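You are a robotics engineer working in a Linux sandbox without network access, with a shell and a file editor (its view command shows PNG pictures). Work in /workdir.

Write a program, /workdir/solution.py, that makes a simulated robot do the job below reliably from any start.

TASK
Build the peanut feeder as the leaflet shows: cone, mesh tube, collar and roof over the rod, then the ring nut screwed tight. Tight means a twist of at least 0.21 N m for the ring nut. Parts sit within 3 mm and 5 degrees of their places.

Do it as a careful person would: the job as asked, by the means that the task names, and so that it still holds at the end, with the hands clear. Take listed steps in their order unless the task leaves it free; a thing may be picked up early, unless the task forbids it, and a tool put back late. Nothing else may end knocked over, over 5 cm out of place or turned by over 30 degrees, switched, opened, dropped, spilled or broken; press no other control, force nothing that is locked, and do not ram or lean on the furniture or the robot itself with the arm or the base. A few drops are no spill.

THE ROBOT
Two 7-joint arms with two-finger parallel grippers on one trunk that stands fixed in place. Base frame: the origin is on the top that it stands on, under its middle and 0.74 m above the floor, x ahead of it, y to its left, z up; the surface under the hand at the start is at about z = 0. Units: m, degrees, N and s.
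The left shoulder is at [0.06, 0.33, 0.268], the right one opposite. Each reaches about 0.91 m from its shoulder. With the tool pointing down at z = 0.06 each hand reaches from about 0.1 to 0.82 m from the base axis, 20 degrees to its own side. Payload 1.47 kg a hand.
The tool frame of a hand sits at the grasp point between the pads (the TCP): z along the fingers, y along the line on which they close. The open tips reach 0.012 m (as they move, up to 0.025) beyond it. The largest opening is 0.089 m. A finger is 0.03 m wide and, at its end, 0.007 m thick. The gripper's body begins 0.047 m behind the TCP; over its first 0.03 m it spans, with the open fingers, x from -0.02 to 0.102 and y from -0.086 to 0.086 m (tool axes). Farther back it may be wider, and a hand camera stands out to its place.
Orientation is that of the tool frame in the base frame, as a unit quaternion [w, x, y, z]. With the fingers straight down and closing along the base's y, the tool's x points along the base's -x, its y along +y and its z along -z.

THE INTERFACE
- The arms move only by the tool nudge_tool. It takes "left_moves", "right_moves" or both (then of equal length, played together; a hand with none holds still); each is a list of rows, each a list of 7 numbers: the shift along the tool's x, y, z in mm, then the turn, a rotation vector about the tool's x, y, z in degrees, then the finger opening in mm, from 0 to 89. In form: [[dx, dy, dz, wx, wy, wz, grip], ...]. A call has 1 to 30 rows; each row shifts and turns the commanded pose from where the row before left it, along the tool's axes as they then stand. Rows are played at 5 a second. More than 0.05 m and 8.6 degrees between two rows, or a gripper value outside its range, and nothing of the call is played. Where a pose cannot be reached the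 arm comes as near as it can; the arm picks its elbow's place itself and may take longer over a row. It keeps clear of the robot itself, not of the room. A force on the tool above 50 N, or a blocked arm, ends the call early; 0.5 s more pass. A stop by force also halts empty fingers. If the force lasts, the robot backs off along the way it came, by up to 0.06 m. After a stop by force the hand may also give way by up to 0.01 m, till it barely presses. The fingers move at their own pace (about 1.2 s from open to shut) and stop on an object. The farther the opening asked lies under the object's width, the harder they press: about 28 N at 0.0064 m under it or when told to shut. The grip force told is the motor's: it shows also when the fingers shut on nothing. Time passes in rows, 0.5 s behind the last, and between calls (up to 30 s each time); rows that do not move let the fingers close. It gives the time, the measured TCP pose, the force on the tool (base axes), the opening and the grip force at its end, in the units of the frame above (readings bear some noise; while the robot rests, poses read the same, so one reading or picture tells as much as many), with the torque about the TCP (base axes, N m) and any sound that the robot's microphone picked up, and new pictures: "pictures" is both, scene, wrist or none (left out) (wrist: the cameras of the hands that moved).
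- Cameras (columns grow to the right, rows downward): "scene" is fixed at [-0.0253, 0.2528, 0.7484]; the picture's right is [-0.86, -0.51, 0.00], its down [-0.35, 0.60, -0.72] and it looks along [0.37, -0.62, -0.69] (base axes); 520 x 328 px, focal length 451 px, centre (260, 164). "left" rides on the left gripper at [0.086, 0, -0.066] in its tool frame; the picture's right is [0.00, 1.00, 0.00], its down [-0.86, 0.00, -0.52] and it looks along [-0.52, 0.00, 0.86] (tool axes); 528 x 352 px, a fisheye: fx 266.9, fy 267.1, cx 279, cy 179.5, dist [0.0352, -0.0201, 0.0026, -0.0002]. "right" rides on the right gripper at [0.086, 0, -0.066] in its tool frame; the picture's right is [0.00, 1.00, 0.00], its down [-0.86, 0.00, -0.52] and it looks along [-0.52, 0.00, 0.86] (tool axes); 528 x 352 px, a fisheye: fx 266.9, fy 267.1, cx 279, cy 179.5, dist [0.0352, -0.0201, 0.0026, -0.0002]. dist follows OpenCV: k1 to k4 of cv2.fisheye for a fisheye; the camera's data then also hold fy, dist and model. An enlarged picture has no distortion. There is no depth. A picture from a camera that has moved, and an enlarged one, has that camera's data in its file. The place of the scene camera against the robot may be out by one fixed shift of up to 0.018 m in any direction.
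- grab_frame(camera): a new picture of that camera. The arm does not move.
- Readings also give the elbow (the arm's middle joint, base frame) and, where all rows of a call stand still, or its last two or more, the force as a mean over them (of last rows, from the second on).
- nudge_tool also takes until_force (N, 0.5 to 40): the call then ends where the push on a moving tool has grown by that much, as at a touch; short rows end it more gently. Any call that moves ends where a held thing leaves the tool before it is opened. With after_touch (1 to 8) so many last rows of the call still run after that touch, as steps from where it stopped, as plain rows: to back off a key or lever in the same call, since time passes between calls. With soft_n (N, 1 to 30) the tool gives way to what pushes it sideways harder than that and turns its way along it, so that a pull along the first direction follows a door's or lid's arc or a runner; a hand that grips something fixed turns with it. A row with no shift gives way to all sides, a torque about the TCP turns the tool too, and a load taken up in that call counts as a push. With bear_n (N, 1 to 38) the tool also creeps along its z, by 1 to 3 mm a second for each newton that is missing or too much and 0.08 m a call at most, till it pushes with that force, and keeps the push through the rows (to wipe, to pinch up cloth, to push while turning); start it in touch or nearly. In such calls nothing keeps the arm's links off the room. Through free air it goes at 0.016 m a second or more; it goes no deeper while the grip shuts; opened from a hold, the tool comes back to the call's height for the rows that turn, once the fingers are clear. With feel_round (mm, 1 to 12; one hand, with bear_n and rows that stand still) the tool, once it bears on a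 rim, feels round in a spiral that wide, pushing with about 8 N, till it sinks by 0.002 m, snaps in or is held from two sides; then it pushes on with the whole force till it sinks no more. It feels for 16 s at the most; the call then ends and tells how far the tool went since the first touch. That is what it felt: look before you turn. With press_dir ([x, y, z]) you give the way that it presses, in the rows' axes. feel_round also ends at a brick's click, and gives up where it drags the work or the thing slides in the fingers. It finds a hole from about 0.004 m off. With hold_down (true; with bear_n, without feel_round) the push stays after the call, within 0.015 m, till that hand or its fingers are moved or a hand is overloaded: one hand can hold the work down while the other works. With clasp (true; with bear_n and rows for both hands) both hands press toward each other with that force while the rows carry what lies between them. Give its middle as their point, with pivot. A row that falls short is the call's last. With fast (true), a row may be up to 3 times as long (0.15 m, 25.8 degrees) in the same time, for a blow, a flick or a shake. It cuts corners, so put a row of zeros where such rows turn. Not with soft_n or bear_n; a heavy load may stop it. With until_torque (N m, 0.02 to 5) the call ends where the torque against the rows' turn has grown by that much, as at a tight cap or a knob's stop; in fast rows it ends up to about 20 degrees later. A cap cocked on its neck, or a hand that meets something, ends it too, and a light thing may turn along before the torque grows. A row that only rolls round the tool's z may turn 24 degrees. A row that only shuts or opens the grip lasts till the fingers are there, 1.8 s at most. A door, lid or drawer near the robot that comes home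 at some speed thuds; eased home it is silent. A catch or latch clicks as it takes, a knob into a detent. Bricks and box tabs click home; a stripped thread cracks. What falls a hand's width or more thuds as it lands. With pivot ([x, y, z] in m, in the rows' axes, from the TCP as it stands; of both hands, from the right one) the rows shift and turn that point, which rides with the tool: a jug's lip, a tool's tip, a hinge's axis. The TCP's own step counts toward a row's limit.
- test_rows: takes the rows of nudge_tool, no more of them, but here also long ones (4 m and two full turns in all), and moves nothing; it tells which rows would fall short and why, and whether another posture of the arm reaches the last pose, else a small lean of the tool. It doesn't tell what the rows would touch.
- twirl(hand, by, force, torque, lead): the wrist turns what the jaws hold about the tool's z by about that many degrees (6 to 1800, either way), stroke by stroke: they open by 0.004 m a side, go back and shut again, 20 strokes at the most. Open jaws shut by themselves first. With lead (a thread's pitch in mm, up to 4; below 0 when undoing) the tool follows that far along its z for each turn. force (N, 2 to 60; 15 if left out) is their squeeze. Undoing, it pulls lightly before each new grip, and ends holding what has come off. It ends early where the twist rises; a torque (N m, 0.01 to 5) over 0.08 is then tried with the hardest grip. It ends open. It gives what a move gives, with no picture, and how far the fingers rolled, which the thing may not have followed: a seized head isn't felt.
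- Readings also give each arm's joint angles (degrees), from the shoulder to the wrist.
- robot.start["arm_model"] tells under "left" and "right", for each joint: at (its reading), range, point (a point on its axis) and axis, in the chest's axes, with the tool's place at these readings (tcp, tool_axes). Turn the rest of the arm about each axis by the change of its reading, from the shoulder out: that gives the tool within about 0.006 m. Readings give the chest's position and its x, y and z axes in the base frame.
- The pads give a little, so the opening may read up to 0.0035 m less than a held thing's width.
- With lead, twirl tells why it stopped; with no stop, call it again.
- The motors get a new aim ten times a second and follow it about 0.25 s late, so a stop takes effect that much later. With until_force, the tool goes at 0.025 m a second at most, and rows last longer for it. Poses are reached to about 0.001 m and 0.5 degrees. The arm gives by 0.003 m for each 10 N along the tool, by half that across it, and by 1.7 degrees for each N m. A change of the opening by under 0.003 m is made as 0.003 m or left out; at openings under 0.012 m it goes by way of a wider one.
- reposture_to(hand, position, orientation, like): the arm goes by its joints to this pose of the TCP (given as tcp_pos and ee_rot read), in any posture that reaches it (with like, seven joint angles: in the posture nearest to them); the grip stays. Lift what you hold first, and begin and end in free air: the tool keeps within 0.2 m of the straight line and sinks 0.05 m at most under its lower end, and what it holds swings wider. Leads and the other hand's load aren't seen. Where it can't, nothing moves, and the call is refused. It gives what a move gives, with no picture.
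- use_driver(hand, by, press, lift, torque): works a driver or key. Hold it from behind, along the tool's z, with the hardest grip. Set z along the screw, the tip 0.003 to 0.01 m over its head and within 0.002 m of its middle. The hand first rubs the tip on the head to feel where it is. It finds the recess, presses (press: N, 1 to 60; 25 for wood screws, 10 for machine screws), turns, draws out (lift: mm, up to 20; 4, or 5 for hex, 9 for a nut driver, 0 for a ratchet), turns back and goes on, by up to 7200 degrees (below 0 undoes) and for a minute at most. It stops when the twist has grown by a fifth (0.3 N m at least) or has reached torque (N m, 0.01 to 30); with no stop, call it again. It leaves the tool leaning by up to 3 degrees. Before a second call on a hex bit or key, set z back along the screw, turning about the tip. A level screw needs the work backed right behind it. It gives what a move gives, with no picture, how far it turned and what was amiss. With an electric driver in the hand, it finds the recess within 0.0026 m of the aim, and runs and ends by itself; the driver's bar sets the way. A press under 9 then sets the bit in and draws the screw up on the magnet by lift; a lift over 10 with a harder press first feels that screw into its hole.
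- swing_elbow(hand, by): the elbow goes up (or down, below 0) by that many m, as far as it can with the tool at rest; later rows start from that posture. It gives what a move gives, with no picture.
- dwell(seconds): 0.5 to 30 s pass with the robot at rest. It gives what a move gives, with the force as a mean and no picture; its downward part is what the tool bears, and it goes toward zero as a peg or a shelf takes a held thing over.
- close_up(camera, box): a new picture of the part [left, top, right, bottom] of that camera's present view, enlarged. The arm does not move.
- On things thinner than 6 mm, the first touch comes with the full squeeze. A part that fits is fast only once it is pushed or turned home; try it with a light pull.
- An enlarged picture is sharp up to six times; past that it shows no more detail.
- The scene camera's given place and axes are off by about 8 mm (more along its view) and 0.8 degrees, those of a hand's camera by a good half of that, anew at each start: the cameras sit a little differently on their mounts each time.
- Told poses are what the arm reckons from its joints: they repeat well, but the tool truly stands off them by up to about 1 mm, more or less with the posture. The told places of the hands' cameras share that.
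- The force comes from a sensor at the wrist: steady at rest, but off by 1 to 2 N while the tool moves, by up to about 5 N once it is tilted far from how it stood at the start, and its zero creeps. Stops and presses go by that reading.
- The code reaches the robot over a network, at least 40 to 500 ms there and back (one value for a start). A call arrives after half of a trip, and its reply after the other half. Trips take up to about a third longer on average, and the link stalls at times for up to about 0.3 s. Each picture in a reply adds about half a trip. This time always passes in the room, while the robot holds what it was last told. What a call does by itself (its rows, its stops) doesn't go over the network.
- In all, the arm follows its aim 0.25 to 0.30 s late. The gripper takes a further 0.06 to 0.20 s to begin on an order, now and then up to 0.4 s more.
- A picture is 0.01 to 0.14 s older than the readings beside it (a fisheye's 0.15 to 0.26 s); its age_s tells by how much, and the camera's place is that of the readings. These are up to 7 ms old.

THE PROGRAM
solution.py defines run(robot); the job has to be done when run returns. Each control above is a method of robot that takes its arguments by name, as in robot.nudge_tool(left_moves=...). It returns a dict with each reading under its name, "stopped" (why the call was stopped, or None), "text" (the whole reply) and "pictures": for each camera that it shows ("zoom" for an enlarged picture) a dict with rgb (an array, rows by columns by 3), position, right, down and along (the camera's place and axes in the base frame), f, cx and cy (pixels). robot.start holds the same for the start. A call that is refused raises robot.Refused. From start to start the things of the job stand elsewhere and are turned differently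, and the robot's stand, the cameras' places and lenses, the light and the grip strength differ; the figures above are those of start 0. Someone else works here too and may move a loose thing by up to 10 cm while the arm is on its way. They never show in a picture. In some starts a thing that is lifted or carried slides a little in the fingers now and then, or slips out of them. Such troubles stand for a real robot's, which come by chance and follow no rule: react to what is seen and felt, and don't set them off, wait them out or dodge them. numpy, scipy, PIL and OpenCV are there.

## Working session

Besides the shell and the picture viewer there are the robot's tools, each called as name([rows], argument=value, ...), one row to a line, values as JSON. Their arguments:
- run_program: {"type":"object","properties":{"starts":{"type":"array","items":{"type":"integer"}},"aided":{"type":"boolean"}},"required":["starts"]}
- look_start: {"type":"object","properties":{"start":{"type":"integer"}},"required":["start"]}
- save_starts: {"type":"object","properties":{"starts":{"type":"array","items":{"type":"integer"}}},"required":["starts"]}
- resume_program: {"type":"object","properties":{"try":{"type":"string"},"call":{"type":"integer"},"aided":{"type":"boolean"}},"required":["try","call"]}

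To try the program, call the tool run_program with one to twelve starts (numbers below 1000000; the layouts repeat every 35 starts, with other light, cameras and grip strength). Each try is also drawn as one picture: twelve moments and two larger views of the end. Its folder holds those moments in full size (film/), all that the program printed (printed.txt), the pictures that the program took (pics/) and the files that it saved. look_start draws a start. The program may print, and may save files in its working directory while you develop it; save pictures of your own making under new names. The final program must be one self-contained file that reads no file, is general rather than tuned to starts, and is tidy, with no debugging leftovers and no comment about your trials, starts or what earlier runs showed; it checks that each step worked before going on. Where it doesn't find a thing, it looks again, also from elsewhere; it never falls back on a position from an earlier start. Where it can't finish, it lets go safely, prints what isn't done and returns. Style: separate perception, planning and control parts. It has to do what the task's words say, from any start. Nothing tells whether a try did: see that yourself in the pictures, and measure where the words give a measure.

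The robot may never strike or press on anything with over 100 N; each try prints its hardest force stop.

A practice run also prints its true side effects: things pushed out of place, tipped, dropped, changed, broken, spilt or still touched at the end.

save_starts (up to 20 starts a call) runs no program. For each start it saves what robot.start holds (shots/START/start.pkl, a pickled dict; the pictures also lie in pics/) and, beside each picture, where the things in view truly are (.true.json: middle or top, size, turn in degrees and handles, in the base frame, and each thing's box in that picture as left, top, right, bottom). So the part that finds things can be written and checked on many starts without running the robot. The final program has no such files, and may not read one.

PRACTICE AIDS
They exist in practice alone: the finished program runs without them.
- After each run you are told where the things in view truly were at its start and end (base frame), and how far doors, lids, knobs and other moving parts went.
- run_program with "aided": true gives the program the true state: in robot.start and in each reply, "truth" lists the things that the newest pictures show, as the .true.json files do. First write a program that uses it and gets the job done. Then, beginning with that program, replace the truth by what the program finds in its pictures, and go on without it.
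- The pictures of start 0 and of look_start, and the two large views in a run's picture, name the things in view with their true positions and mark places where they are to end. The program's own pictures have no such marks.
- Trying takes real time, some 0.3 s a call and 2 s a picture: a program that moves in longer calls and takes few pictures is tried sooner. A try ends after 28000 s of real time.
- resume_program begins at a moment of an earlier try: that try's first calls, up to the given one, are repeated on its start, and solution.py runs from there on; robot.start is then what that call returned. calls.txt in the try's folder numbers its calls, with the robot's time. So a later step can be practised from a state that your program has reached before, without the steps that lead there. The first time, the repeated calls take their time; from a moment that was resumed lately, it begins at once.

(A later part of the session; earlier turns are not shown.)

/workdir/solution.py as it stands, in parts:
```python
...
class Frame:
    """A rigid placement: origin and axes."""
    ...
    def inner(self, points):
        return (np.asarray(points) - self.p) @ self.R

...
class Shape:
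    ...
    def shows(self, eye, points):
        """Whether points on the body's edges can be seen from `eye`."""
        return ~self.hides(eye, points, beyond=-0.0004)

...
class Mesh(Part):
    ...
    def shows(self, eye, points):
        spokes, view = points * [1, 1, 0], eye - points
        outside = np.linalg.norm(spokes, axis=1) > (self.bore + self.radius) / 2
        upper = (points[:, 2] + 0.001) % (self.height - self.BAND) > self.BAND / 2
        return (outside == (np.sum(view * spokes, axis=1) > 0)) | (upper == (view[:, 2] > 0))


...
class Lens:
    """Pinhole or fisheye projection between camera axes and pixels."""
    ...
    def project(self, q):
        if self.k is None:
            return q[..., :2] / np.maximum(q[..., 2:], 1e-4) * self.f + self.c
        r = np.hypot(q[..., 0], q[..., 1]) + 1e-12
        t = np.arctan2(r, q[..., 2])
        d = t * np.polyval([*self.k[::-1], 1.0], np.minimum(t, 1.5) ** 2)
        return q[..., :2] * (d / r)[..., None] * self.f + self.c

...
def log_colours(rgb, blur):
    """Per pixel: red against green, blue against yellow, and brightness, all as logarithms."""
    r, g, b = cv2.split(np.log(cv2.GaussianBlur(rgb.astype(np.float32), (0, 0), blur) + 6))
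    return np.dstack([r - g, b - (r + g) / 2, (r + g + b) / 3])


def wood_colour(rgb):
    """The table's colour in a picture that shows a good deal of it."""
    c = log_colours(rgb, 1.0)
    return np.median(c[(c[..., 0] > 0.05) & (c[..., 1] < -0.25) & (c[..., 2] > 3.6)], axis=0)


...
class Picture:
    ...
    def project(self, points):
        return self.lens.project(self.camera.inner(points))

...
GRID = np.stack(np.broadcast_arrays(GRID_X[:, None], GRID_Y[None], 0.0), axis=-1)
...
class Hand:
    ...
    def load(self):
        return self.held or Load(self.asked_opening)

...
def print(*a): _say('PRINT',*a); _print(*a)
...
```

```bash
cd /workdir && cat src/77_scout.py src/80_moves.py
```

```text
class Scout:
    """Keeps the room's record of the parts up to date, from where the hand stands."""

    def __init__(self, eyes, room):
        self.eyes, self.hand, self.room = eyes, eyes.hand, room
        self.close_ups = {}

    def held(self):
        load = self.hand.held
        return [(load.shape, self.hand.frame @ load.seat)] if load else []

    def standing(self, shape, place, doubt):
        """A thing on the table, free to slide and turn, and to tip if it may have fallen."""
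        if shape in self.room.upset:
            return Thing([(shape, -shape.height / 2)], place @ Frame(shape.middle), (doubt, doubt, 0.001, 4, 4, 12))
        turns = (1, 1, 15) if shape is NUT else (0.3, 0.3, 0.01)
        place = Frame(place.p * [1, 1, 0]) if shape is DISH else place
        return Thing(self.room.layers(shape), place, (doubt, doubt, 0.0007, *turns),
                     measured=(DISH, ROD, ROOF) if shape is DISH else None)

    def confirm(self, shape, place, doubt=0.006, anyhow=False):
        """Measure a thing in a close-up, if it is about at `place`, turned as there or `anyhow`."""
        picture = self.eyes.close_up(self.standing(shape, place, doubt).bodies(), doubt + (0.016 if anyhow else 0.004))
        places = tumbled(picture, shape, place.outer(shape.middle)) if anyhow else [place]
        others = self.room.bodies(without=shape) + self.held()
        thing = max((self.standing(shape, place, doubt) for place in places),
                    key=lambda guess: self.eyes.fit([guess], [picture], doubt, others).score)
        place = thing.bodies()[0][1]
        found = thing.matches and (shape is not TUBE or shows_mesh(picture, place))
        if found:
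            self.room.places[shape], self.close_ups[shape] = place, picture
        return found

    def check(self, shape, doubt=0.006):
        """Measure a thing whose place is known again, and return that."""
        place, upset = self.room.places[shape], shape in self.room.upset
        if not (self.confirm(shape, place, doubt) or upset and self.confirm(shape, place, doubt, anyhow=True)):
            self.room.lose(shape)
            raise Lost(f"the {shape.name} is not where it was")
        return self.room.places[shape]

    def look(self):
        """Take a picture, and find in it the parts that are missing or have been moved."""
        picture = self.eyes.picture()
        for shape, place in self.held():
            picture.cover(place.outer(shape.skin(0.002)))
        away = [shape for shape, _ in self.room.stack[1:] + self.held()]
        for shape in (s for s in (DISH, CONE, COLLAR, ROOF, TUBE, NUT) if s not in away):
            layers, spots = self.room.layers(shape), self.room.spots_for(shape, self.hand.arm.foot)
            known, upset = self.room.places.get(shape), shape in self.room.upset
            if known:
                if known.outer(shape.middle)[2] > shape.reach + 0.005:
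                    continue
                gaps = np.linalg.norm(spots - known.outer(shape.middle) * [1, 1, 0], axis=1)
                if next(spot(picture, layers, spots[gaps < 0.012], [round(known.tilt)], upset), [0])[0] > 0.3:
                    continue
                spots = spots[(gaps > 0.012) & (gaps < 0.14)]
            for score, place in itertools.islice(spot(picture, layers, spots, shape.rests[:None if upset else 1], upset), 4):
                if score < (0.55 if known and shape is not TUBE else 0.4) or self.confirm(shape, place, anyhow=upset):
                    break
        return picture

    def calibrate(self, pictures, places):
        """Correct the camera's mount from close-ups of the dish from several sides, and its place in each."""
        dish = Thing(self.room.stack, Frame(np.mean(places, axis=0) * [1, 1, 0]), (0.02, 0.02, 0.0003, 0.05, 0.05, 0.01))
        shifts = [dish.place.p - place + picture.camera.p - (picture.told @ self.eyes.mount).p
                  for picture, place in zip(pictures, places)]
        fit = self.eyes.fit([dish], pictures, 0.006, self.room.bodies(without=DISH), shifts)
        if not dish.matches:
            return False
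        self.eyes.mount, self.eyes.certainty = fit.new_mount, fit.new_certainty
        for shape, picture in self.close_ups.items():
            old_camera, place = picture.camera, self.room.places[shape]
            new_camera = picture.told @ self.eyes.mount
            ray = new_camera.R @ old_camera.inner(place.p)
            thing = self.standing(shape, Frame(new_camera.p + ray * (place.p[2] - new_camera.p[2]) / ray[2], place.R), 0.004)
            self.eyes.fit([thing], [picture], 0.003)
            self.room.places[shape] = thing.place
        return True

    def measure_in_hand(self, picture):
        """The held part as a fitted thing; it may have slid or swung between the pads."""
        load, frame = self.hand.held, self.hand.frame
        gripped = frame @ load.seat @ Frame(load.shape.hold * UP)
        sideways = 3 if load.shape is NUT else 1
        for drops, swings in (((0, 0.005, 0.01, 0.015), (-4, 4)), ((0, 0.006), range(-120, 121, 12))):
            guesses = [Thing([(load.shape, -load.shape.hold)], Frame(gripped.p - drop * UP, turn(swing * frame.R[:, 1]) @ gripped.R),
                             (0.003, 0.0005, 0.003, sideways, 4, sideways), frame.R)
                       for drop in drops for swing in swings]
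            best = max(guesses, key=lambda guess: self.eyes.fit([guess], [picture], 0.006).score)
            if best.matches:
                return best
        raise Trouble(f"the {load.shape.name} does not show in the hand as it should")

    def measure_over_rod(self):
        """Measure how the held part sits in the hand, and where the rod is; only the wide tube can do without that."""
        load = self.hand.held
        picture = self.eyes.close_up(self.held(), 0.035)
        part, feeder = self.measure_in_hand(picture), self.standing(DISH, self.room.places[DISH], 0.002)
        self.eyes.fit([part, feeder], [picture], 0.005)
        load.seat = self.hand.frame.inverse() @ part.bodies()[0][1]
        if feeder.match > 0.25:
            self.room.places[DISH] = feeder.place
        elif feeder.share_in_view > 0.2 or load.shape is not TUBE:
            raise Trouble("the rod does not show where it should")

    def measure_on_feeder(self, part, height):
        """The place of a part that should be on the rod, or None if it does not show there."""
        feeder = self.standing(DISH, self.room.places[DISH], 0.004)
        feeder.layers = [layer for layer in feeder.layers if layer[0] is not part]
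        seated, loose = [(part, feeder.place @ Frame(height * UP))], self.room.bodies(without=DISH)
        picture = self.eyes.close_up(seated + feeder.bodies(), 0.008)
        self.eyes.fit([feeder], [picture], 0.006, seated + loose)
        if not feeder.matches:
            self.room.lose(DISH)
            raise Lost("the dish is not where it was")
        self.room.places[DISH] = feeder.place
        top = Thing([(part, 0.0)], feeder.place @ Frame(height * UP), (0.004, 0.004, 0.0015, 2, 2, 15 if part is NUT else 0.01))
        if part is NUT:
            picture = self.eyes.close_up(top.bodies(), 0.01)
            top.place = best_turned(picture, part, top.place)
        self.eyes.fit([top], [picture], 0.005, feeder.bodies()[1:] + loose)
        return top.place if top.match > 0.3 else None


class Mover:
    """The working hand's skills. Each checks its outcome and raises Trouble if that is wrong."""

    def __init__(self, hand, planner, scout):
        self.hand, self.planner, self.scout, self.room = hand, planner, scout, planner.room
        self.grip = None

    def check_hold(self):
        hand = self.hand
        if hand.held and hand.opening < max(hand.held.opening - 0.006, hand.held.opening / 2):
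            raise Lost(f"the {self.release().name} slipped out of the fingers")

    def go(self, pose, **options):
        """A straight move in free air."""
        stopped = self.hand.line(pose, **options)
        self.check_hold()
        if stopped or not self.hand.is_at(pose):
            raise Trouble(f"the hand did not get through ({stopped or 'fell short'})")

    def at_rod(self, point):
        return DISH in self.room.places and np.linalg.norm((point - self.room.places[DISH].p)[:2]) < 0.03

    def rise(self):
        """Leave the table or the feeder upward."""
        hand = self.hand
        missing = self.planner.passing_height(hand.load, hand.pose) - hand.pose[2]
        if missing < 0.005:
            return
        if self.at_rod(hand.frame.outer(hand.held.seat.p if hand.held else [0, 0, 0.02])):
            corners = [raised(hand.pose, missing)]
        else:
            corners = self.planner.way_up(hand.q, hand.pose, hand.load)
        hand.follow(hand.steps(corners, shift=0.02))
        self.check_hold()

    def is_open(self, corners, touching):
        """Whether the arm gets from where it stands through the corners, by the room's record and by its own account."""
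        hand = self.hand
        return not len(corners) or (self.planner.is_open(hand.q, [hand.pose, *corners], hand.load, touching)
                                    and hand.can_follow(corners))

    def pass_through(self, corners):
        """Go through the corners; returns why the arm stopped early, or None.

        The robot may swing its elbow to keep clear of itself, so each piece is checked from the posture reached.
        """
        hand, poses = self.hand, self.hand.steps(corners)
        for piece in np.array_split(poses, (len(poses) + 11) // 12):
            if not self.planner.keeps_off_furniture(hand.q, piece):
                return "the elbow would come too close to the furniture"
            stopped = hand.follow(piece)
            self.check_hold()
            if stopped:
                return stopped
        return None

    def travel(self, stretches, costs, touching=()):
        """Go to the beginning of the best stretch that can be reached, and return its number."""
        hand = self.hand
        for _ in range(3):
            self.rise()
            route = self.planner.route(hand.q, hand.pose, stretches, costs, hand.load, touching)
            if route.postures is None:
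                stopped = self.pass_through(route.corners)
            else:
                stopped = hand.go_by_joints(route.postures)
                self.check_hold()
            if not stopped and hand.is_at(route.stretch[0]):
                hand.pose[3] = route.stretch[0, 3] + wrap(hand.pose[3] - route.stretch[0, 3])
                if self.is_open(route.stretch[1:], touching):
                    return route.number
            self.planner.failed_poses.append(route.stretch[-1])
            costs = costs + distrust(stretches, route.stretch[-1])
        raise Trouble("the arm does not get where it should")

    def view(self, point, yaw, lean, distance, above_axis=20):
        """Put the camera where it sees a point, as nearly in the wished way as there is room for."""
        self.travel(*viewpoints(self.planner, self.scout.eyes.in_hand, self.hand.load, point, yaw, lean, distance, above_axis))

    def view_feeder(self, yaw, lean):
        self.view(self.room.places[DISH].outer(self.room.stack[-1][1] / 2 * UP), yaw, lean, 0.33)

    def hover_over(self, part):
        """Go above a part, making sure that nothing has been moved meanwhile, and return the grip to use."""
        for _ in range(3):
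            grips, stretches, costs = grip_choices(self.planner, part)
            self.rise()
            self.hand.asked_opening = grips[np.argmin(costs)].opening
            number = self.travel(stretches, costs, [part])
            before = dict(self.room.places)
            self.scout.look()
            if all(place is before.get(shape) for shape, place in self.room.places.items()):
                break
        return grips[number]

    def pick(self, part):
        """Take hold of a part. After a failure, it is looked for afresh and the same grip is not soon tried again."""
        hand = self.hand
        try:
            grip = self.hover_over(part)
            self.planner.failed_poses.append(grip.pose(self.room.places[part]))
            hand.asked_opening = grip.opening
            self.go(drawn_back(self.planner.failed_poses[-1], LAST_STRETCH), until_force=10)
            place = self.scout.check(part)
            pose = grip.pose(place)
            if abs(wrap(pose[3] - hand.pose[3])) > 20 or grip.firmness(place) < 0.15:
                raise Trouble(f"the {part.name} lies otherwise than it seemed")
            self.go(drawn_back(pose, 0.03))
            self.room.suspect(part)
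            self.reach_in(pose, grip.handle.width)
        finally:
            self.room.lose(part)
        hand.set_fingers(0)
        if not grip.caught(hand.opening):
            hand.set_fingers(grip.opening)
            raise Lost(f"the fingers missed the {part.name}")
        self.planner.failed_poses.pop()
        hand.held, self.grip = Load(hand.opening, part, grip.squared(hand.frame.inverse() @ place)), grip

    def reach_in(self, pose, width):
        """Bring the open fingers to a grip's pose; where that is close to the table, feel for the table first."""
        hand = self.hand
        if tool_frame(pose).outer(fingertips(width))[:, 2].min() < 0.002:
            self.go(raised(pose, 0.004), shift=0.005, until_force=8)
            if hand.line(raised(pose, -0.006), shift=0.001, until_force=3):
                pose = raised(pose, hand.frame.outer(fingertips(hand.opening))[:, 2].min() - 0.0004)
        else:
            self.go(pose, shift=0.005, until_force=8)
        hand.line(pose)

    def lower(self, pose, careful, force):
        """Go straight down, slowly within the `careful` stretch at the end; returns whether it met something."""
        hand, stopped = self.hand, None
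        if hand.pose[2] > pose[2] + careful + 0.002:
            stopped = hand.line(raised(pose, careful), shift=0.005, until_force=force)
        stopped = stopped or hand.line(pose, shift=force / 5000, until_force=force)
        self.check_hold()
        return bool(stopped)

    def release(self):
        """Open the fingers; returns the part that they held."""
        hand, load = self.hand, self.hand.held
        hand.set_fingers(min(hand.opening + RELEASE, 0.089))
        hand.held = None
        self.room.lose(load.shape, hand.frame @ load.seat)
        return load.shape

    def lay_aside(self):
        """Bring the held part to a clearing, as nearly as it usually rests as the hand can turn it.

        The feeder, and a part that is only clamped, are moved a short way close to the table.
        """
        hand = self.hand
        if hand.held.shape is DISH:
            hand.line(raised(hand.pose, 0.004), shift=0.002)
            hand.line(dragging(self.planner, hand.q, hand.pose, hand.held), shift=0.008, until_force=10)
            hand.line(raised(hand.pose, -0.006), shift=0.001, until_force=4)
        elif isinstance(self.grip, Clamp):
            hand.line(dragging(self.planner, hand.q, hand.pose, hand.held), shift=0.008, until_force=10)
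        else:
            stretches, costs = layings(self.planner, hand.held, self.grip, hand.frame.p)
            end = raised(stretches[self.travel(stretches, costs), 1], -0.008)
            self.lower(end, 0.02, 3)
            if hand.pose[2] > end[2] + 0.025:
                self.lower(end, 0.02, 6)
        self.release()
        self.rise()

    def sweep(self, part):
        """Push a part that the fingers cannot take toward open table."""
        stretches, costs = sweeps(self.planner, part)
        self.hand.asked_opening = 0.0
        _, start, end = stretches[self.travel(stretches, costs, [part])]
        self.planner.failed_poses.append(end)
        self.room.suspect(part)
        self.room.lose(part)
        self.go(raised(start, 0.005), shift=0.005, until_force=8)
        self.hand.line(start, shift=0.002, until_force=5)
        self.hand.line(end, shift=0.005, until_force=10)

    def reaches_rod(self):
        return not self.grip.detour and threadings(self.planner, self.hand.held)[1].min() < DETOUR

    def thread(self):
        """Bring the held part down over the rod, and let go of it on its seat."""
        hand, part = self.hand, self.hand.held.shape
        stretches, costs = threadings(self.planner, hand.held)
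        yaw, lean = stretches[np.argmin(costs), 0, 3:5]
        self.view_feeder(*((yaw, lean) if abs(lean) < 55 else (hand.pose[3], 0)))
        self.scout.look()
        self.scout.check(DISH)
        self.travel(*threadings(self.planner, hand.held), [DISH])

        self.go(self.over_rod(ROD.height + 0.03))
        for aside in (0, 0.0015, -0.0015):
            self.scout.measure_over_rod()
            way = [self.over_rod(part.seat + 0.02), self.over_rod(part.seat)]
            if np.abs(way[0] - hand.pose)[4:].max() > 10 or not self.is_open(way, [DISH]):
                raise Trouble(f"the {part.name} has swung round in the fingers")
            gap = self.lower_to_seat(aside)
            if abs(gap) < (0.002 if part is NUT else 0.003):
                self.release()
                return
            self.go(raised(hand.pose, 0.02))
        raise Trouble(f"the {part.name} stops {1000 * gap:+.1f} mm from its seat")

    def over_rod(self, height, aside=0.0):
        """The pose that holds the part upright with its foot at this height, on the rod's axis or a little aside."""
        hand, top = self.hand, self.room.places[DISH].outer(ROD.height * UP)
        foot = top + (height - ROD.height) * UP + aside * heading(hand.pose[3])
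        return pose_with(hand.held.seat.p, foot, hand.pose[3], *hand.held.upright)

    def lower_to_seat(self, aside):
        """Line the held part up with the rod and lower it till it rests; returns how far above its seat that is."""
        hand, part = self.hand, self.hand.held.shape
        start = self.over_rod(min(hand.frame.outer(hand.held.seat.p)[2], ROD.height + 0.006), aside)
        self.go(start)
        hand.line(start)
        force, end = 4 if part is NUT else 7, self.over_rod(part.seat - 0.005, aside)
        tip = self.over_rod(ROD.height - 0.012, aside)
        met = end[2] < tip[2] < start[2] and part is not TUBE and self.lower(tip, 0.02, force)
        if not met:
            self.lower(end, 0.024 if part is TUBE else 0.013, force)
        return hand.pose[2] - self.over_rod(part.seat)[2]

    def meet_ring(self, ring):
        """Come over the nut, square to its ring; returns the pose in which to grip and the yaw at which a stroke ends."""
        self.hand.asked_opening = CLEAR_OF_RING
        self.travel(*strokes(self.planner), [DISH])
        last_yaw = self.hand.pose[3] - STROKE
        pose = screwing_pose(ring.p, last_yaw + (bearing(ring.R[:, 0]) - last_yaw) % STROKE)
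        self.go(raised(pose, 0.04))
        return pose, last_yaw

    def take_ring(self, pose):
        """Shut the fingers on the ring; returns whether they have it by the faces rather than by the rim."""
        hand = self.hand
        self.go(pose, shift=0.01, until_force=8)
        hand.tare()
        hand.set_fingers(0)
        by_faces = hand.opening < RING_WIDTH / 2
        if abs(hand.opening - (RING_THICKNESS if by_faces else RING_WIDTH)) > 0.003:
            hand.set_fingers(CLEAR_OF_RING)
            raise Trouble("the fingers missed the nut's ring")
        return by_faces

    def run_down(self, ring):
        """Turn the nut in quarter turns, by its ring's faces and rim in turn, till it resists."""
        hand, lowest = self.hand, self.room.places[DISH].p[2] + NUT.seat - THREAD_LENGTH
        pose, last_yaw = self.meet_ring(ring)
        for _ in range(int(THREAD_LENGTH / THREAD_PITCH + 2) * 4):
            self.take_ring(pose)
            width, angle = hand.opening, pose[3] - last_yaw
            stopped = hand.roll(angle, 12, bear_n=5, until_torque=0.08)
            resists = stopped or hand.twist > 0.07 or hand.opening < width - 0.001
            hand.set_fingers(CLEAR_OF_RING)
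            if resists:
                return
            ring = Frame(ring.p - min(angle / 360 * THREAD_PITCH, ring.p[2] - lowest) * UP, turn(hand.pose[3] * UP))
            pose = screwing_pose(ring.p, hand.pose[3] + STROKE)
            if not self.is_open([pose, yawed(pose, -STROKE)], [DISH]):
                pose, last_yaw = self.meet_ring(ring)
            elif hand.roll(-STROKE, 12):
                self.planner.failed_poses.append(yawed(pose, -STROKE))
                raise Trouble("the wrist could not turn back")

    def tighten(self, ring):
        """Tighten the nut by its ring's faces, since the rim slips; returns the twist reached.

        If the faces leave the wrist too little room, the whole feeder is first lifted a little and turned.
        """
        hand = self.hand
        pose, last_yaw = self.meet_ring(ring)
        by_faces = self.take_ring(pose)
        if not by_faces or pose[3] < last_yaw + 0.6 * STROKE:
            hand.line(raised(hand.pose, 0.004))
            hand.roll(pose[3] - last_yaw - STROKE * by_faces, 12)
            self.lower(raised(hand.pose, -0.004), 0.004, 6)
            hand.set_fingers(CLEAR_OF_RING)
            by_faces = self.take_ring(screwing_pose(ring.p, last_yaw + STROKE))
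        twist = self.press_and_turn(last_yaw) if by_faces else 0.0
        hand.set_fingers(CLEAR_OF_RING)
        if twist < SURE_TWIST:
            raise Trouble(f"the nut bears only {twist:.2f} N m so far")
        return twist

    def press_and_turn(self, last_yaw):
        """Turn the nut while pressing on it, so that the dish cannot spin along; returns the twist reached.

        The hand gives way sideways, so as not to drag the feeder.
        """
        hand, press, twists, shifts = self.hand, PRESS, [0.0, 0.0], []

        def bear(force, angle=0.0):
            shifts.append(3e-4 * hand.force * [1, 1, 0])
            return hand.roll(angle, 2, shifts[-1], bear_n=force)

        for force in np.linspace(0, press, 6)[1:]:
            bear(force)
        while min(twists[-2:]) < AIMED_TWIST and hand.pose[3] > last_yaw + 3 and len(twists) < STROKE / 3:
            stopped = bear(press, 3 if twists[-1] < AIMED_TWIST else 1)
            if stopped or self.planner.least_slack(hand.q[None], hand.load, [DISH])[0] < LEAST_SLACK:
                break
            twists.append(hand.twist)
            if hand.twist > 0.15:
                press = min(press + 1.5, 36)
        for force in np.linspace(press, 1, 4)[1:]:
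            hand.roll(0, 2, -np.sum(shifts, axis=0) / 3, bear_n=force)
        return min(twists[-2:])
```

```bash
cd /workdir && cat src/90_job.py; cat dev/build.sh; ls dev shots; ls runs | tail -20
```

```text
# ----------------------------------------------------------------------------------------------
# The job
# ----------------------------------------------------------------------------------------------

class Job:
    ATTEMPTS = 20

    def __init__(self, robot):
        self.robot = robot
        self.hand = Hand(robot, "right", ArmModel(robot.start, "right"))
        self.eyes = Eyes(robot, self.hand)
        self.room = Room(right_edge([self.eyes.first]), 0.6, [Leaflet(Frame(np.array([0.41, 0, 0])), 2.0)])
        self.scout = Scout(self.eyes, self.room)
        self.mover = Mover(self.hand, Planner(self.hand.arm, self.room), self.scout)
        self.failures, self.last_trouble = 0, None

    def azimuth(self, point):
        return bearing(point - self.hand.arm.foot)

    def park_left_arm(self):
        left = Hand(self.robot, "left", ArmModel(self.robot.start, "left"))
        left.follow(left.steps([raised(left.pose, max(LEFT_PARKED[2] - 0.03 - left.pose[2], 0)), LEFT_PARKED]))

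    def survey(self):
        """Look over the table for its bounds, the leaflets and the parts, and correct the camera's mount."""
        self.hand.asked_opening = IDLE_OPENING
        wall, pictures = self.room.right_wall, []
        for x, y, yaw in ((0.26, wall + 0.13, -90), (0.4, wall / 2 + 0.03, 0), (0.28, 0.0, 90)):
            self.mover.view(np.array([x, y, 0]), yaw, -31, 0.47, above_axis=5)
            pictures.append(self.scout.look())
        self.map_room(pictures)
        self.persist(self.calibrate, "measure the dish")
        for picture in pictures:
            picture.camera = picture.told @ self.eyes.mount
        self.map_room(pictures)

    def map_room(self, pictures):
        room = self.room
        room.bare = bare_table(pictures)
        room.right_wall, room.front_wall = right_edge(pictures) or room.right_wall, front_edge(room.bare)
        room.leaflets = find_leaflets(pictures, room.front_wall)

    def calibrate(self):
        self.find(DISH)
        close_ups, places = [], []
        for side, lean in ((90, -30), (0, 0), (-90, 25)):
            self.mover.view_feeder(self.azimuth(self.room.places[DISH].p) + side, lean)
            places.append(self.scout.check(DISH, 0.014).p)
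            close_ups.append(self.scout.close_ups[DISH])
        if not self.scout.calibrate(close_ups, places):
            raise Trouble("the views of the dish do not agree")

    def find(self, shape):
        """Look for a thing where it last was and then all over the table, unless its place is known."""
        points = [np.array([x, y, 0]) for x in (0.18, 0.42) for y in np.linspace(self.room.right_wall + 0.12, 0.08, 4)]
        if shape in self.room.last_seen:
            last = self.room.last_seen[shape]
            points = [last] + sorted(points, key=lambda point: np.linalg.norm(point - last))
        for side in (0, 80, -80):
            for point in points:
                if shape in self.room.places:
                    return
                try:
                    self.mover.view(point, self.azimuth(point) + side, 0, 0.38)
                    self.scout.look()
                except NoWay:
                    continue
            self.room.suspect(shape)
        if shape not in self.room.places:
            raise GiveUp(f"the {shape.name} is nowhere to be seen")

    def persist(self, step, purpose):
        """Repeat a step till it reports no trouble."""
        for self.failures in range(self.ATTEMPTS):
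            try:
                return step()
            except Trouble as trouble:
                print(f"Trying again to {purpose}: {trouble}.")
                self.last_trouble = trouble
        raise GiveUp(f"could not {purpose}")

    def make_room(self, part):
        """Shift the feeder by its rod if it stands too cramped for putting on a part, or for turning the nut."""
        stuck = self.failures % 4 == 2 and isinstance(self.last_trouble, NoWay)
        for limit in (0.8 * TIGHT, 1.5 * TIGHT, 3 * TIGHT) if self.failures < 3 else (BLOCKED,):
            if not (stuck or part is NUT and strokes(self.mover.planner)[1].min() > limit):
                return
            self.find(part)
            self.mover.pick(DISH)
            self.mover.lay_aside()
            self.find(DISH)
            stuck = False

    def fetch(self, part):
        """Get a part into the hand, in a grip with which it can go over the rod."""
        for _ in range(5):
            self.find(part)
            try:
                self.mover.pick(part)
            except NoWay:
                self.find(part)
                self.mover.sweep(part)
                continue
            if self.mover.reaches_rod():
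                return
            self.mover.lay_aside()
        raise Trouble(f"no grip on the {part.name} reaches the rod")

    def inspect(self, part, height):
        """Look at a part on the feeder, from more than one side if need be; returns its place if it sits right."""
        self.find(DISH)
        for side in (0, 70, -140):
            self.mover.view_feeder(self.hand.pose[3] + side, 10 if part is NUT else -5)
            place = self.scout.measure_on_feeder(part, height)
            if place:
                x, y, z = self.room.places[DISH].inner(place.outer(part.middle)) - part.middle
                if np.hypot(x, y) < 0.005 and -0.006 < z - height < 0.004 and place.tilt < 5:
                    return place
        self.room.stack.pop()
        if not place:
            raise Lost(f"the {part.name} does not show on the feeder")
        self.room.places[part] = place
        raise Trouble(f"the {part.name} sits askew")

    def add(self, part):
        """Put a part on the feeder and see that it sits right."""
        if self.room.stack[-1][0] is not part:
            self.put_on(part)
        self.inspect(part, part.seat)

    def put_on(self, part):
        """Bring a part over the rod; one that slipped from the fingers there may well be on it."""
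        self.find(DISH)
        if self.hand.held and (self.failures % 2 == 0 or not self.mover.reaches_rod()):
            self.mover.lay_aside()
        if not self.hand.held:
            self.make_room(part)
        try:
            if not self.hand.held:
                self.fetch(part)
            self.mover.thread()
        except Trouble:
            if self.hand.held or part in self.room.places or not self.mover.at_rod(self.room.last_seen[part]):
                raise
        self.room.stack.append((part, part.seat))

    def screw_on(self):
        """Screw the nut down and tighten it, and see that it has gone all the way; returns the twist reached."""
        if self.room.stack[-1][0] is not NUT:
            self.put_on(NUT)
        halfway = NUT.seat - THREAD_LENGTH / 2
        self.mover.run_down(self.inspect(NUT, halfway))
        twist = self.mover.tighten(self.inspect(NUT, halfway))
        if self.inspect(NUT, halfway).p[2] - self.room.places[DISH].p[2] > halfway:
            raise Trouble("the nut has jammed above the roof")
        return twist

    def work(self, to_do):
        self.park_left_arm()
        self.survey()
        for part in PARTS:
            self.find(part)
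        for part in PARTS:
            self.persist(lambda: self.add(part), to_do[0])
            to_do.pop(0)
        twist = self.persist(self.screw_on, to_do[0])
        to_do.pop(0)
        print(f"The feeder is built; the nut was tightened with {twist:.2f} N m.")

    def leave(self):
        """Put down whatever is held and take the hand clear."""
        try:
            if self.hand.held:
                self.mover.lay_aside()
            self.mover.rise()
            self.hand.line(raised(self.hand.pose, 0.05))
        except (Trouble, self.robot.Refused) as trouble:
            print(f"The hand could not leave as planned: {trouble}.")


def run(robot):
    job = Job(robot)
    to_do = [f"put on the {part.name}" for part in PARTS] + ["tighten the nut"]
    try:
        job.work(to_do)
    except Exception as reason:
        print(f"Stopped: {reason}. Not done: {', '.join(to_do)}.")
    job.leave()
#!/bin/bash
# build.sh [final|extra.py]
cd /workdir
if [ "$1" = final ]; then cat src/*.py > solution.py; else cat src/*.py dev/dbg.py $1 > solution.py; fi
python3 -c "import solution"; python3 -m pyflakes solution.py 2>/dev/null | head
dev:
_rs.py
a.png
b.png
base.py
bench.py
build.sh
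caps.py
carve.py
dbg.py
dimfit.py
dims0.py
dims1.py
dims2.py
dims3.py
e1.py
e10.py
e11.py
e12.py
e13.py
e2.py
e3.py
e4.py
e5.py
e6.py
e7.py
e8.py
e9.py
ed.py
ev.py
fake.py
kin.py
lay.py
lib.py
log.py
low.py
m0.png
m12.png
m24.png
mk.py
mk.sh
mont.py
nut.py
nw.py
rect.py
replay.py
rs.py
sh.sh
slips.py
src_024
src_025
src_027
src_028
src_032
src_034
src_037
src_038
src_045
src_v1
src_v2
sum.py
sv.py
t1.py
t2.py
t3.py
t4.py
t_arm.py
t_b.py
t_blk.py
t_block.py
t_block2.py
t_body.py
t_cal.py
t_dim.py
t_drag.py
t_drift.py
t_el.py
t_elbow.py
t_falls.py
t_grip.py
t_held.py
t_lay.py
t_lean.py
t_left.py
t_map.py
t_mesh.py
t_nutstat.py
t_plan.py
t_pred.py
t_res.py
t_rt.py
t_scr.py
t_scrlog.py
t_seat.py
t_self.py
t_self2.py
t_self3.py
t_show.py
t_sing.py
t_slips.py
t_spot.py
t_sweep.py
t_tube.py
t_tum.py
t_wall.py
t_why.py
tab.py
tort.py
trk.py
vf.py
vp.py
x.py
x1.py
x2.py
x3.py
y1.py
y2.py
y3.py
y4.py
y5.py
z10.py

shots:
0
1
10
11
12
13
14
15
16
17
18
19
2
20
21
22
23
24
25
26
27
28
29
3
30
31
32
33
34
4
5
6
7
8
9
044_start75
045_start105
045_start107
045_start110
045_start113
045_start117
045_start119
045_start122
045_start124
045_start127
045_start132
045_start134
045_start139
046_start22
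047_start127
047_start152
047_start154
047_start162
047_start164
047_start197
```

save_starts(starts=[197,500,501,502,503,504,505,506,507,508,509,510,511,512,513,514,515,516,517,518])

```text
shots/197: start.pkl, pics/000_scene.true.json, pics/000_right.true.json, pics/000_left.true.json
shots/500: start.pkl, pics/000_scene.true.json, pics/000_right.true.json, pics/000_left.true.json
shots/501: start.pkl, pics/000_scene.true.json, pics/000_right.true.json, pics/000_left.true.json
shots/502: start.pkl, pics/000_scene.true.json, pics/000_right.true.json, pics/000_left.true.json
shots/503: start.pkl, pics/000_scene.true.json, pics/000_right.true.json, pics/000_left.true.json
shots/504: start.pkl, pics/000_scene.true.json, pics/000_right.true.json, pics/000_left.true.json
shots/505: start.pkl, pics/000_scene.true.json, pics/000_right.true.json, pics/000_left.true.json
shots/506: start.pkl, pics/000_scene.true.json, pics/000_right.true.json, pics/000_left.true.json
shots/507: start.pkl, pics/000_scene.true.json, pics/000_right.true.json, pics/000_left.true.json
shots/508: start.pkl, pics/000_scene.true.json, pics/000_right.true.json, pics/000_left.true.json
shots/509: start.pkl, pics/000_scene.true.json, pics/000_right.true.json, pics/000_left.true.json
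shots/510: start.pkl, pics/000_scene.true.json, pics/000_right.true.json, pics/000_left.true.json
shots/511: start.pkl, pics/000_scene.true.json, pics/000_right.true.json, pics/000_left.true.json
shots/512: start.pkl, pics/000_scene.true.json, pics/000_right.true.json, pics/000_left.true.json
shots/513: start.pkl, pics/000_scene.true.json, pics/000_right.true.json, pics/000_left.true.json
shots/514: start.pkl, pics/000_scene.true.json, pics/000_right.true.json, pics/000_left.true.json
shots/515: start.pkl, pics/000_scene.true.json, pics/000_right.true.json, pics/000_left.true.json
shots/516: start.pkl, pics/000_scene.true.json, pics/000_right.true.json, pics/000_left.true.json
shots/517: start.pkl, pics/000_scene.true.json, pics/000_right.true.json, pics/000_left.true.json
shots/518: start.pkl, pics/000_scene.true.json, pics/000_right.true.json, pics/000_left.true.json
```

```bash
cd /workdir && cat dev/dbg.py && cat dev/rs.py
```

```text
# ---------------- dev wrapper: logs calls, fits and plans to files
import pickle, time, os, traceback, sys
np.set_printoptions(precision=4,suppress=True,linewidth=200)
_NAMES={'feeder dish':DISH,'feeder cone':CONE,'mesh tube':TUBE,'tube collar':COLLAR,'feeder roof':ROOF,'ring nut':NUT}
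_L=dict(log=[],txt=[],truth={},fits=[],t0=time.process_time())
def _say(*a): _L['txt'].append('[%d] '%(len(_L['log'])-1)+' '.join(str(x) for x in a))
def _mm(v): return np.round(1000*np.array(v),1).tolist()
class _Logged:
    def __init__(s,robot): s._r=robot; s.start=robot.start; s.Refused=robot.Refused; _L['log'].append(('start',{},robot.start))
    def __getattr__(s,name):
        def call(**kw):
            r=getattr(s._r,name)(**kw); _L['log'].append((name,kw,r))
            if r.get('truth'): _L['truth']={_NAMES[t['name']]:t for t in r['truth'] if t['name'] in _NAMES}
            if 'right_tcp_pos' in r and name not in('grab_frame','close_up'):
                f=sys._getframe(1); who=[]
                while f and len(who)<3:
                    if f.f_code.co_name not in('send','follow','line','w','call'): who.append(f.f_code.co_name)
                    f=f.f_back
                rows=kw.get('right_moves') or kw.get('left_moves') or []
                snd=[l[:80] for l in r['text'].split('\n') if 'sound' in l.lower() or 'heard' in l.lower()]
                _say('  ',name[:5],'<'.join(who),len(rows),{k:v for k,v in kw.items() if k in('until_force','bear_n','until_torque','feel_round')} or '','t',r['time'],'p',_mm(r['right_tcp_pos']),'F',r['right_contact_force'],'Tz',r['right_ft_torque'][2],'w',_mm(r['right_grip_width']),(r['stopped'] or '')[:150],snd or '')
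            return r
        return call
def _terr(shape,place):
    t=_L['truth'].get(shape)
    if not t: return ''
    c=place.outer((0.079 if shape is DISH else .0195 if shape is NUT else shape.height/2)*UP)
    return 'err %s tilt %.1f/%s'%(_mm(c-t['centre']),place.tilt,t['tilt'])+(' yaw %.0f/%s'%(bearing(place.R[:,0]),t['yaw']) if shape is NUT else '')
def _wrap(cls,name,after):
    f=getattr(cls,name)
    def w(s,*a,**k):
        r=f(s,*a,**k); after(s,r,*a,**k); return r
    setattr(cls,name,w)
_f0=Eyes.fit
def _fit(s,things,pictures,reach,obstacles=(),shifts=()):
    who=sys._getframe(1).f_code.co_name; F=lambda f:(f.p.copy(),f.R.copy())
    rec=dict(idx=len(_L['log'])-1,who=who,things=[([(a.name,h) for a,h in t.layers],F(t.place),t.doubt,t.axes,t.measured and [m.name for m in t.measured]) for t in things],
      pics=[(p._idx,np.packbits(p.free>.5)) for p in pictures],reach=reach,obs=[(a.name,F(f)) for a,f in obstacles],mount=F(s.mount),cert=s.certainty,wood=s.wood)
    rec["shifts"]=shifts; r=_f0(s,things,pictures,reach,obstacles,shifts); rec['out']=[(F(t.place),t.match) for t in things]; _L['fits'].append(rec)
    for t in things if who not in('<lambda>',) or sys._getframe(2).f_code.co_name=='confirm' else ():
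        sh,pl=t.bodies()[0]; _say('fit',who,sh.name,_mm(pl.p),'match %.2f'%t.match,_terr(sh,pl))
    if who=='calibrate' and len(pictures)>1: _say('mount',_mm(r.new_mount.p),Rotation.from_matrix(r.new_mount.R).as_rotvec(degrees=True).round(2),'sd',(np.sqrt(np.diag(np.linalg.inv(r.new_certainty)))*np.repeat([1000,57.3],3)).round(2))
    return r
Eyes.fit=_fit
_wrap(Eyes,'develop',lambda s,r,*a:setattr(r,'_idx',len(_L['log'])-1))
def _route(s,r,q,start,stretches,costs,load,touching=()):
    n=r.number; _L['q']=r.postures[-1] if r.corners is None else s.play(q,np.vstack([start,r.corners])[None],load)[0][0]
    _say('route to',(r.stretch[0]*[1000,1000,1000,1,1,1]).round().tolist(),'cost %.1f min %.1f total %.1f'%(costs[n],costs.min(),r.cost),'JOINTS %s'%np.degrees(np.vstack([q,r.postures])).round().astype(int).tolist() if r.corners is None else '','cpu %.0f'%(time.process_time()-_L['t0']))
_wrap(Planner,'route',_route)
_wrap(Mover,'travel',lambda s,r,*a,**k:_say('arrived; joint miss %.0f'%np.degrees(np.abs(s.hand.q-_L['q']).max()),np.degrees(s.hand.q).round()))
_wrap(Job,'map_room',lambda s,r,*a:_say('room',round(s.room.right_wall,3),round(s.room.front_wall,3),[(l.foot.p[:2].round(3).tolist(),round(bearing(l.foot.R[:,0]))) for l in s.room.leaflets]))
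_print=print
def print(*a): _say('PRINT',*a); _print(*a)
_run=run
def run(robot):
    try: _run(_Logged(robot))
    except Exception: _say(traceback.format_exc()); _print(traceback.format_exc()[-400:])
    finally:
        _say('cpu %.0f'%(time.process_time()-_L['t0']))
        _L.get('room') and pickle.dump(_L['room'],open('room.pkl','wb')); pickle.dump(_L['log'],open('log.pkl','wb')); pickle.dump(_L['fits'],open('fits.pkl','wb')); open('dbg.txt','w').write('\n'.join(_L['txt'])+'\n')
_r1=Planner.route
def _r2(s,q,start,stretches,costs,load,touching=()):
    try: return _r1(s,q,start,stretches,costs,load,touching)
    except NoWay:
        _say('NOWAY from',start.round(3),np.degrees(q).round(),'min cost %.1f'%costs.min(),stretches[costs.argmin(),0].round(3))
        r=s.room; F=lambda f:(f.p,f.R)
        _L.setdefault('noway',[]).append(dict(q=q,start=start,stretches=stretches,costs=costs,load=(load.opening,load.shape and load.shape.name,load.seat and F(load.seat)),touching=[t.name for t in touching],
          walls=(r.right_wall,r.front_wall),leaflets=[(F(l.foot),l.half_width) for l in r.leaflets],bare=r.bare,places={k.name:F(v) for k,v in r.places.items()},stack=[(a.name,h) for a,h in r.stack]))
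        pickle.dump(_L['noway'][:6],open('noway.pkl','wb')); raise
Planner.route=_r2
# rs.py RUN call nparts [script.py] : build solution.py that goes on from that call of RUN, with nparts on the rod
from bench import *
import base64,zlib,subprocess,re
run=runs(sys.argv[1])[-1]; call=int(sys.argv[2]); n=int(sys.argv[3]); L,F=load(run)
r=[r for r in F if r['idx']<=call][-1]; mount=S.Frame(*r['mount'])
if os.path.exists(run+'/room.pkl'): room=pickle.load(open(run+'/room.pkl','rb')); start=room.pop('start')
else:
    start=L[0][2]
    pics=[S.Picture(x[2]['pictures']['right'],mount,r['wood']) for x in L if x[0]=='grab_frame'][:3]
    bare=S.bare_table(pics); line=[l for l in open(run+'/dbg.txt') if re.match(r'\[\d+\] room',l)][-1].split(' ',4)
    room=dict(bare=bare,walls=(float(line[2]),float(line[3])),leaflets=eval(line[4]))
start={k:v for k,v in start.items() if k!='truth'}; start['pictures']={'right':start['pictures']['right']}
yaw=0
for l in open(run+'/dbg.txt'):
    m=re.match(r'\[(\d+)\] route to (\[[^]]*\])',l)
    if m and int(m[1])<call: yaw=eval(m[2])[3]
blob=base64.b64encode(zlib.compress(pickle.dumps(dict(start=start,mount=r['mount'],cert=r['cert'],room=room,n=n,yaw=yaw)))).decode()
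src='''
import base64,zlib
_D=pickle.loads(zlib.decompress(base64.b64decode("%s")))
def _job(robot):
    now=robot.start; robot.start=_D['start']; job=Job(robot); robot.start=now; h=job.hand
    h.pose[3]=_D['yaw']; h.note(now); h.asked_opening=min(h.opening,.089)
    job.eyes.mount=Frame(*_D['mount']); job.eyes.certainty=_D['cert']; r=job.room; d=_D['room']; _L['room']=dict(d,start=_D['start'])
    r.right_wall,r.front_wall=d['walls']; r.bare=d['bare']; r.leaflets=[Leaflet(Frame(np.array([*p,0.]),turn(a*UP))) for p,a in d['leaflets']]
    r.stack+=[(p,p.seat) for p in PARTS[:_D['n']]]
    for t in now.get('truth') or []:
        if t['name'] in _NAMES: r.last_seen[_NAMES[t['name']]]=np.array(t['centre'])*[1,1,0]
    return job
def _go(job,upto=6):
    for part in (DISH,*PARTS[len(job.room.stack)-2:]): job.find(part)
    for part in PARTS[len(job.room.stack)-2:upto]: job.persist(lambda: job.add(part),part.name)
    if upto>5: print('twist',job.persist(job.screw_on,'screw'))
def _run(robot):
    job=_job(robot); job.room.upset|=set(PARTS[_D['n']:_D['n']+1]); _go(job); job.leave()
''' % blob
if len(sys.argv)>4: src+=open(sys.argv[4]).read()
open('/workdir/dev/_rs.py','w').write(src); subprocess.run('bash /workdir/dev/build.sh /workdir/dev/_rs.py',shell=True)
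```

```bash
cd /workdir && cat > dev/t_cast.py <<'E'
import pickle,glob,os,sys,numpy as np,cv2
sys.path.insert(0,'/workdir')
import solution as S
rows=[]
def geo(data):
    lens=S.Lens(data); axes=np.array([data["right"], data["down"], data["along"]], float).T
    cam=S.Frame(np.array(data['position']),axes)
    g=S.GRID[(S.GRID[...,0]>0.2)&(S.GRID[...,0]<0.42)&(S.GRID[...,1]>-0.5)&(S.GRID[...,1]<0.1)]
    uv=lens.project(cam.inner(g)); ok=lens.shows(uv)
    c=S.log_colours(data['rgb'],1.0)
    v=c[uv[ok,1].astype(int),uv[ok,0].astype(int)]
    return np.median(v,axis=0),ok.sum(), np.median(data['rgb'][uv[ok,1].astype(int),uv[ok,0].astype(int)],axis=0)
starts={}
for d in glob.glob('shots/*'): starts[int(d.split('/')[1])]=pickle.load(open(d+'/start.pkl','rb'))
for k in sorted(starts):
    s=starts[k]; o=[]
    for cam in('right','left'):
        m,n,rgb=geo(s['pictures'][cam]); o.append('%s %s %s n=%d'%(cam,m.round(2),rgb.astype(int),n))
    print(k,*o,' old',S.wood_colour(s['pictures']['right']['rgb']).round(2))
E
python3 dev/t_cast.py 2>/dev/null
```

```text
0 right [ 0.16 -0.42  4.97] [174 147 103] n=2300 left [ 0.17 -0.44  4.69] [130 110  75] n=2096  old [ 0.16 -0.44  4.81]
1 right [ 0.19 -0.45  4.69] [133 109  75] n=2960 left [ 0.18 -0.44  4.78] [143 121  83] n=4467  old [ 0.19 -0.47  4.54]
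2 right [ 0.15 -0.36  5.03] [179 155 114] n=4264 left [ 0.15 -0.36  4.92] [158 138 103] n=4407  old [ 0.15 -0.38  4.83]
3 right [ 0.18 -0.39  4.79] [145 120  88] n=4876 left [ 0.13 -0.34  4.67] [122 108  80] n=2460  old [ 0.18 -0.41  4.7 ]
4 right [ 0.16 -0.4   4.94] [167 141 103] n=4010 left [ 0.15 -0.39  4.85] [147 128  93] n=1732  old [ 0.17 -0.44  4.64]
5 right [ 0.14 -0.37  4.88] [155 134  97] n=4812 left [ 0.17 -0.41  4.96] [169 143 106] n=4131  old [ 0.15 -0.4   4.65]
6 right [ 0.15 -0.39  4.74] [136 116  82] n=4870 left [ 0.16 -0.42  4.86] [155 131  92] n=885  old [ 0.15 -0.4   4.65]
7 right [ 0.14 -0.39  4.82] [149 129  90] n=4825 left [ 0.16 -0.41  4.72] [131 113  79] n=4254  old [ 0.14 -0.42  4.72]
8 right [ 0.09 -0.33  4.83] [141 128  95] n=4478 left [ 0.04 -0.22  4.9 ] [136 132  99] n=1891  old [ 0.1  -0.36  4.66]
9 right [ 0.14 -0.35  4.56] [110  94  69] n=4039 left [ 0.16 -0.39  4.55] [111  95  68] n=4393  old [ 0.14 -0.36  4.52]
10 right [ 0.13 -0.38  4.93] [164 144 101] n=2882 left [ 0.09 -0.39  4.92] [160 142  99] n=1925  old [ 0.14 -0.42  4.84]
11 right [ 0.14 -0.38  4.7 ] [129 110  79] n=4970 left [ 0.24 -0.49  4.62] [130 100  67] n=2496  old [ 0.15 -0.4   4.66]
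12 right [ 0.16 -0.41  4.78] [143 121  86] n=4804 left [ 0.14 -0.4   4.9 ] [159 137  97] n=2476  old [ 0.16 -0.42  4.72]
13 right [ 0.2  -0.45  4.85] [159 129  88] n=3808 left [ 0.14 -0.39  4.9 ] [153 138  97] n=2432  old [ 0.2  -0.48  4.58]
14 right [ 0.17 -0.43  4.81] [149 124  87] n=3750 left [ 0.15 -0.4   4.87] [151 132  94] n=1927  old [ 0.18 -0.44  4.68]
15 right [ 0.13 -0.4   4.59] [106  98  76] n=4176 left [ 0.19 -0.43  4.95] [169 142 101] n=2456  old [ 0.18 -0.46  4.48]
16 right [ 0.15 -0.4   4.96] [169 144 103] n=3845 left [ 0.17 -0.4   4.81] [144 123  87] n=2308  old [ 0.16 -0.41  4.8 ]
17 right [ 0.18 -0.42  4.72] [134 111  79] n=4146 left [ 0.17 -0.41  4.83] [149 125  89] n=4446  old [ 0.18 -0.43  4.57]
18 right [ 0.2  -0.48  4.81] [154 125  84] n=4124 left [ 0.17 -0.45  4.79] [145 123  84] n=4251  old [ 0.2  -0.49  4.62]
19 right [ 0.14 -0.36  4.84] [148 128  93] n=2476 left [ 0.13 -0.35  4.94] [160 142 105] n=4172  old [ 0.15 -0.39  4.69]
20 right [ 0.17 -0.41  4.78] [144 119  85] n=4410 left [ 0.12 -0.31  4.83] [135 124  92] n=2619  old [ 0.18 -0.45  4.5 ]
21 right [ 0.18 -0.47  4.72] [138 114  76] n=4563 left [ 0.15 -0.43  4.6 ] [118 101  69] n=2475  old [ 0.18 -0.48  4.66]
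22 right [ 0.18 -0.43  4.65] [126 105  74] n=5004 left [ 0.19 -0.45  4.8 ] [149 122  85] n=2339  old [ 0.17 -0.44  4.6 ]
23 right [ 0.14 -0.41  5.08] [190 166 116] n=3226 left [ 0.16 -0.44  4.97] [170 147 102] n=2377  old [ 0.14 -0.43  4.92]
24 right [ 0.14 -0.42  4.79] [143 123  84] n=4491 left [ 0.19 -0.47  4.71] [137 112  75] n=1936  old [ 0.15 -0.44  4.73]
25 right [ 0.1  -0.33  4.83] [142 127  95] n=3958 left [ 0.11 -0.36  4.87] [148 133  96] n=2538  old [ 0.11 -0.35  4.73]
26 right [ 0.18 -0.42  4.76] [141 117  84] n=5069 left [ 0.18 -0.41  4.82] [148 124  90] n=2364  old [ 0.18 -0.43  4.64]
27 right [ 0.14 -0.4   4.86] [152 133  95] n=3462 left [ 0.16 -0.39  4.99] [173 150 109] n=1829  old [ 0.15 -0.45  4.63]
28 right [ 0.17 -0.41  4.96] [173 144 103] n=4606 left [ 0.11 -0.3   4.95] [154 142 111] n=4282  old [ 0.18 -0.44  4.69]
29 right [ 0.19 -0.46  4.65] [128 105  71] n=2362 left [ 0.25 -0.51  4.75] [150 115  77] n=4347  old [ 0.19 -0.48  4.47]
30 right [ 0.25 -0.53  4.86] [169 131  85] n=4475 left [ 0.19 -0.47  4.89] [164 136  93] n=1958  old [ 0.25 -0.55  4.55]
31 right [ 0.17 -0.38  4.93] [165 139 101] n=4413 left [ 0.09 -0.24  4.96] [149 141 109] n=2159  old [ 0.17 -0.42  4.68]
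32 right [ 0.16 -0.45  4.82] [152 127  88] n=4283 left [ 0.2  -0.45  5.04] [185 155 110] n=4305  old [ 0.18 -0.48  4.6 ]
33 right [ 0.14 -0.4   4.78] [140 120  85] n=4861 left [ 0.17 -0.41  4.87] [155 131  94] n=4412  old [ 0.14 -0.41  4.67]
34 right [ 0.16 -0.39  4.98] [174 147 107] n=4709 left [ 0.12 -0.36  4.89] [151 135  99] n=2127  old [ 0.16 -0.41  4.84]
197 right [-0.6   0.42  4.87] [ 78 147 167] n=5004 left [ 0.16 -0.38  4.91] [160 137 100] n=2443  old [nan nan nan]
500 right [ 0.13 -0.37  4.71] [131 113  81] n=2433 left [ 0.09 -0.35  4.7 ] [124 111  81] n=2155  old [ 0.15 -0.41  4.61]
501 right [ 0.27 -0.54  4.71] [146 109  72] n=4624 left [ 0.21 -0.47  4.58] [122  97  65] n=2628  old [ 0.27 -0.54  4.66]
502 right [ 0.15 -0.38  4.75] [136 116  85] n=4994 left [ 0.14 -0.4   4.61] [117 101  72] n=2424  old [ 0.15 -0.39  4.73]
503 right [ 0.17 -0.39  4.97] [173 145 105] n=3919 left [ 0.17 -0.38  4.97] [163 145 107] n=2539  old [ 0.17 -0.41  4.74]
504 right [ 0.19 -0.49  4.68] [134 110  73] n=4502 left [ 0.19 -0.48  4.7 ] [135 111  74] n=4321  old [ 0.19 -0.5   4.57]
505 right [ 0.11 -0.36  4.76] [132 121  96] n=3991 left [ 0.14 -0.34  4.82] [139 122  93] n=4324  old [ 0.15 -0.41  4.58]
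506 right [ 0.16 -0.34  5.21] [215 183 139] n=4673 left [ 0.15 -0.36  4.81] [138 121  90] n=1967  old [ 0.16 -0.36  5.08]
507 right [ 0.06 -0.31  4.93] [152 143 107] n=2364 left [ 0.18 -0.44  4.97] [172 146 102] n=1988  old [ 0.06 -0.34  4.77]
508 right [ 0.14 -0.39  4.85] [150 130  92] n=4100 left [ 0.13 -0.36  4.74] [131 116  83] n=2549  old [ 0.14 -0.4   4.66]
509 right [ 0.17 -0.4   4.79] [145 121  86] n=4343 left [ 0.15 -0.4   4.87] [154 133  95] n=4351  old [ 0.17 -0.42  4.67]
510 right [ 0.15 -0.34  4.91] [158 136 104] n=4452 left [ 0.12 -0.3   4.87] [141 129 103] n=4244  old [ 0.15 -0.37  4.63]
511 right [ 0.15 -0.36  4.89] [155 133  98] n=5034 left [ 0.19 -0.4   4.79] [146 120  87] n=4252  old [ 0.15 -0.37  4.81]
512 right [ 0.02 -0.26  4.88] [139 137 105] n=5172 left [ 0.12 -0.37  4.75] [132 117  85] n=2088  old [ 0.07 -0.66  4.25]
513 right [ 0.14 -0.34  4.9 ] [155 133 102] n=4673 left [ 0.15 -0.36  4.75] [133 115  86] n=4274  old [ 0.14 -0.35  4.79]
514 right [ 0.07 -0.29  4.6 ] [109 100  76] n=4840 left [ 0.18 -0.42  4.65] [126 104  74] n=2547  old [ 0.08 -0.31  4.58]
515 right [ 0.15 -0.38  4.94] [166 142 104] n=4198 left [ 0.16 -0.44  4.77] [142 120  82] n=351  old [ 0.15 -0.4   4.82]
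516 right [ 0.14 -0.38  4.99] [173 149 108] n=2379 left [ 0.16 -0.42  4.81] [143 125  87] n=2595  old [ 0.14 -0.39  4.81]
517 right [ 0.14 -0.38  4.7 ] [128 111  83] n=3574 left [ 0.16 -0.4   4.92] [157 138 102] n=4482  old [ 0.15 -0.42  4.47]
518 right [ 0.2  -0.49  4.8 ] [153 125  82] n=4136 left [ 0.09 -0.36  4.87] [139 132  97] n=2547  old [ 0.2  -0.52  4.5 ]
```

```bash
cd /workdir && python3 -c "
import pickle,numpy as np,cv2
ims=[]
for k in (197,512):
    s=pickle.load(open('shots/%d/start.pkl'%k,'rb'))
    ims.append(np.hstack([s['pictures']['right']['rgb'],s['pictures']['left']['rgb']]))
cv2.imwrite('dev/a.png',np.vstack(ims)[...,::-1])
"
```

```text
(no output)
```

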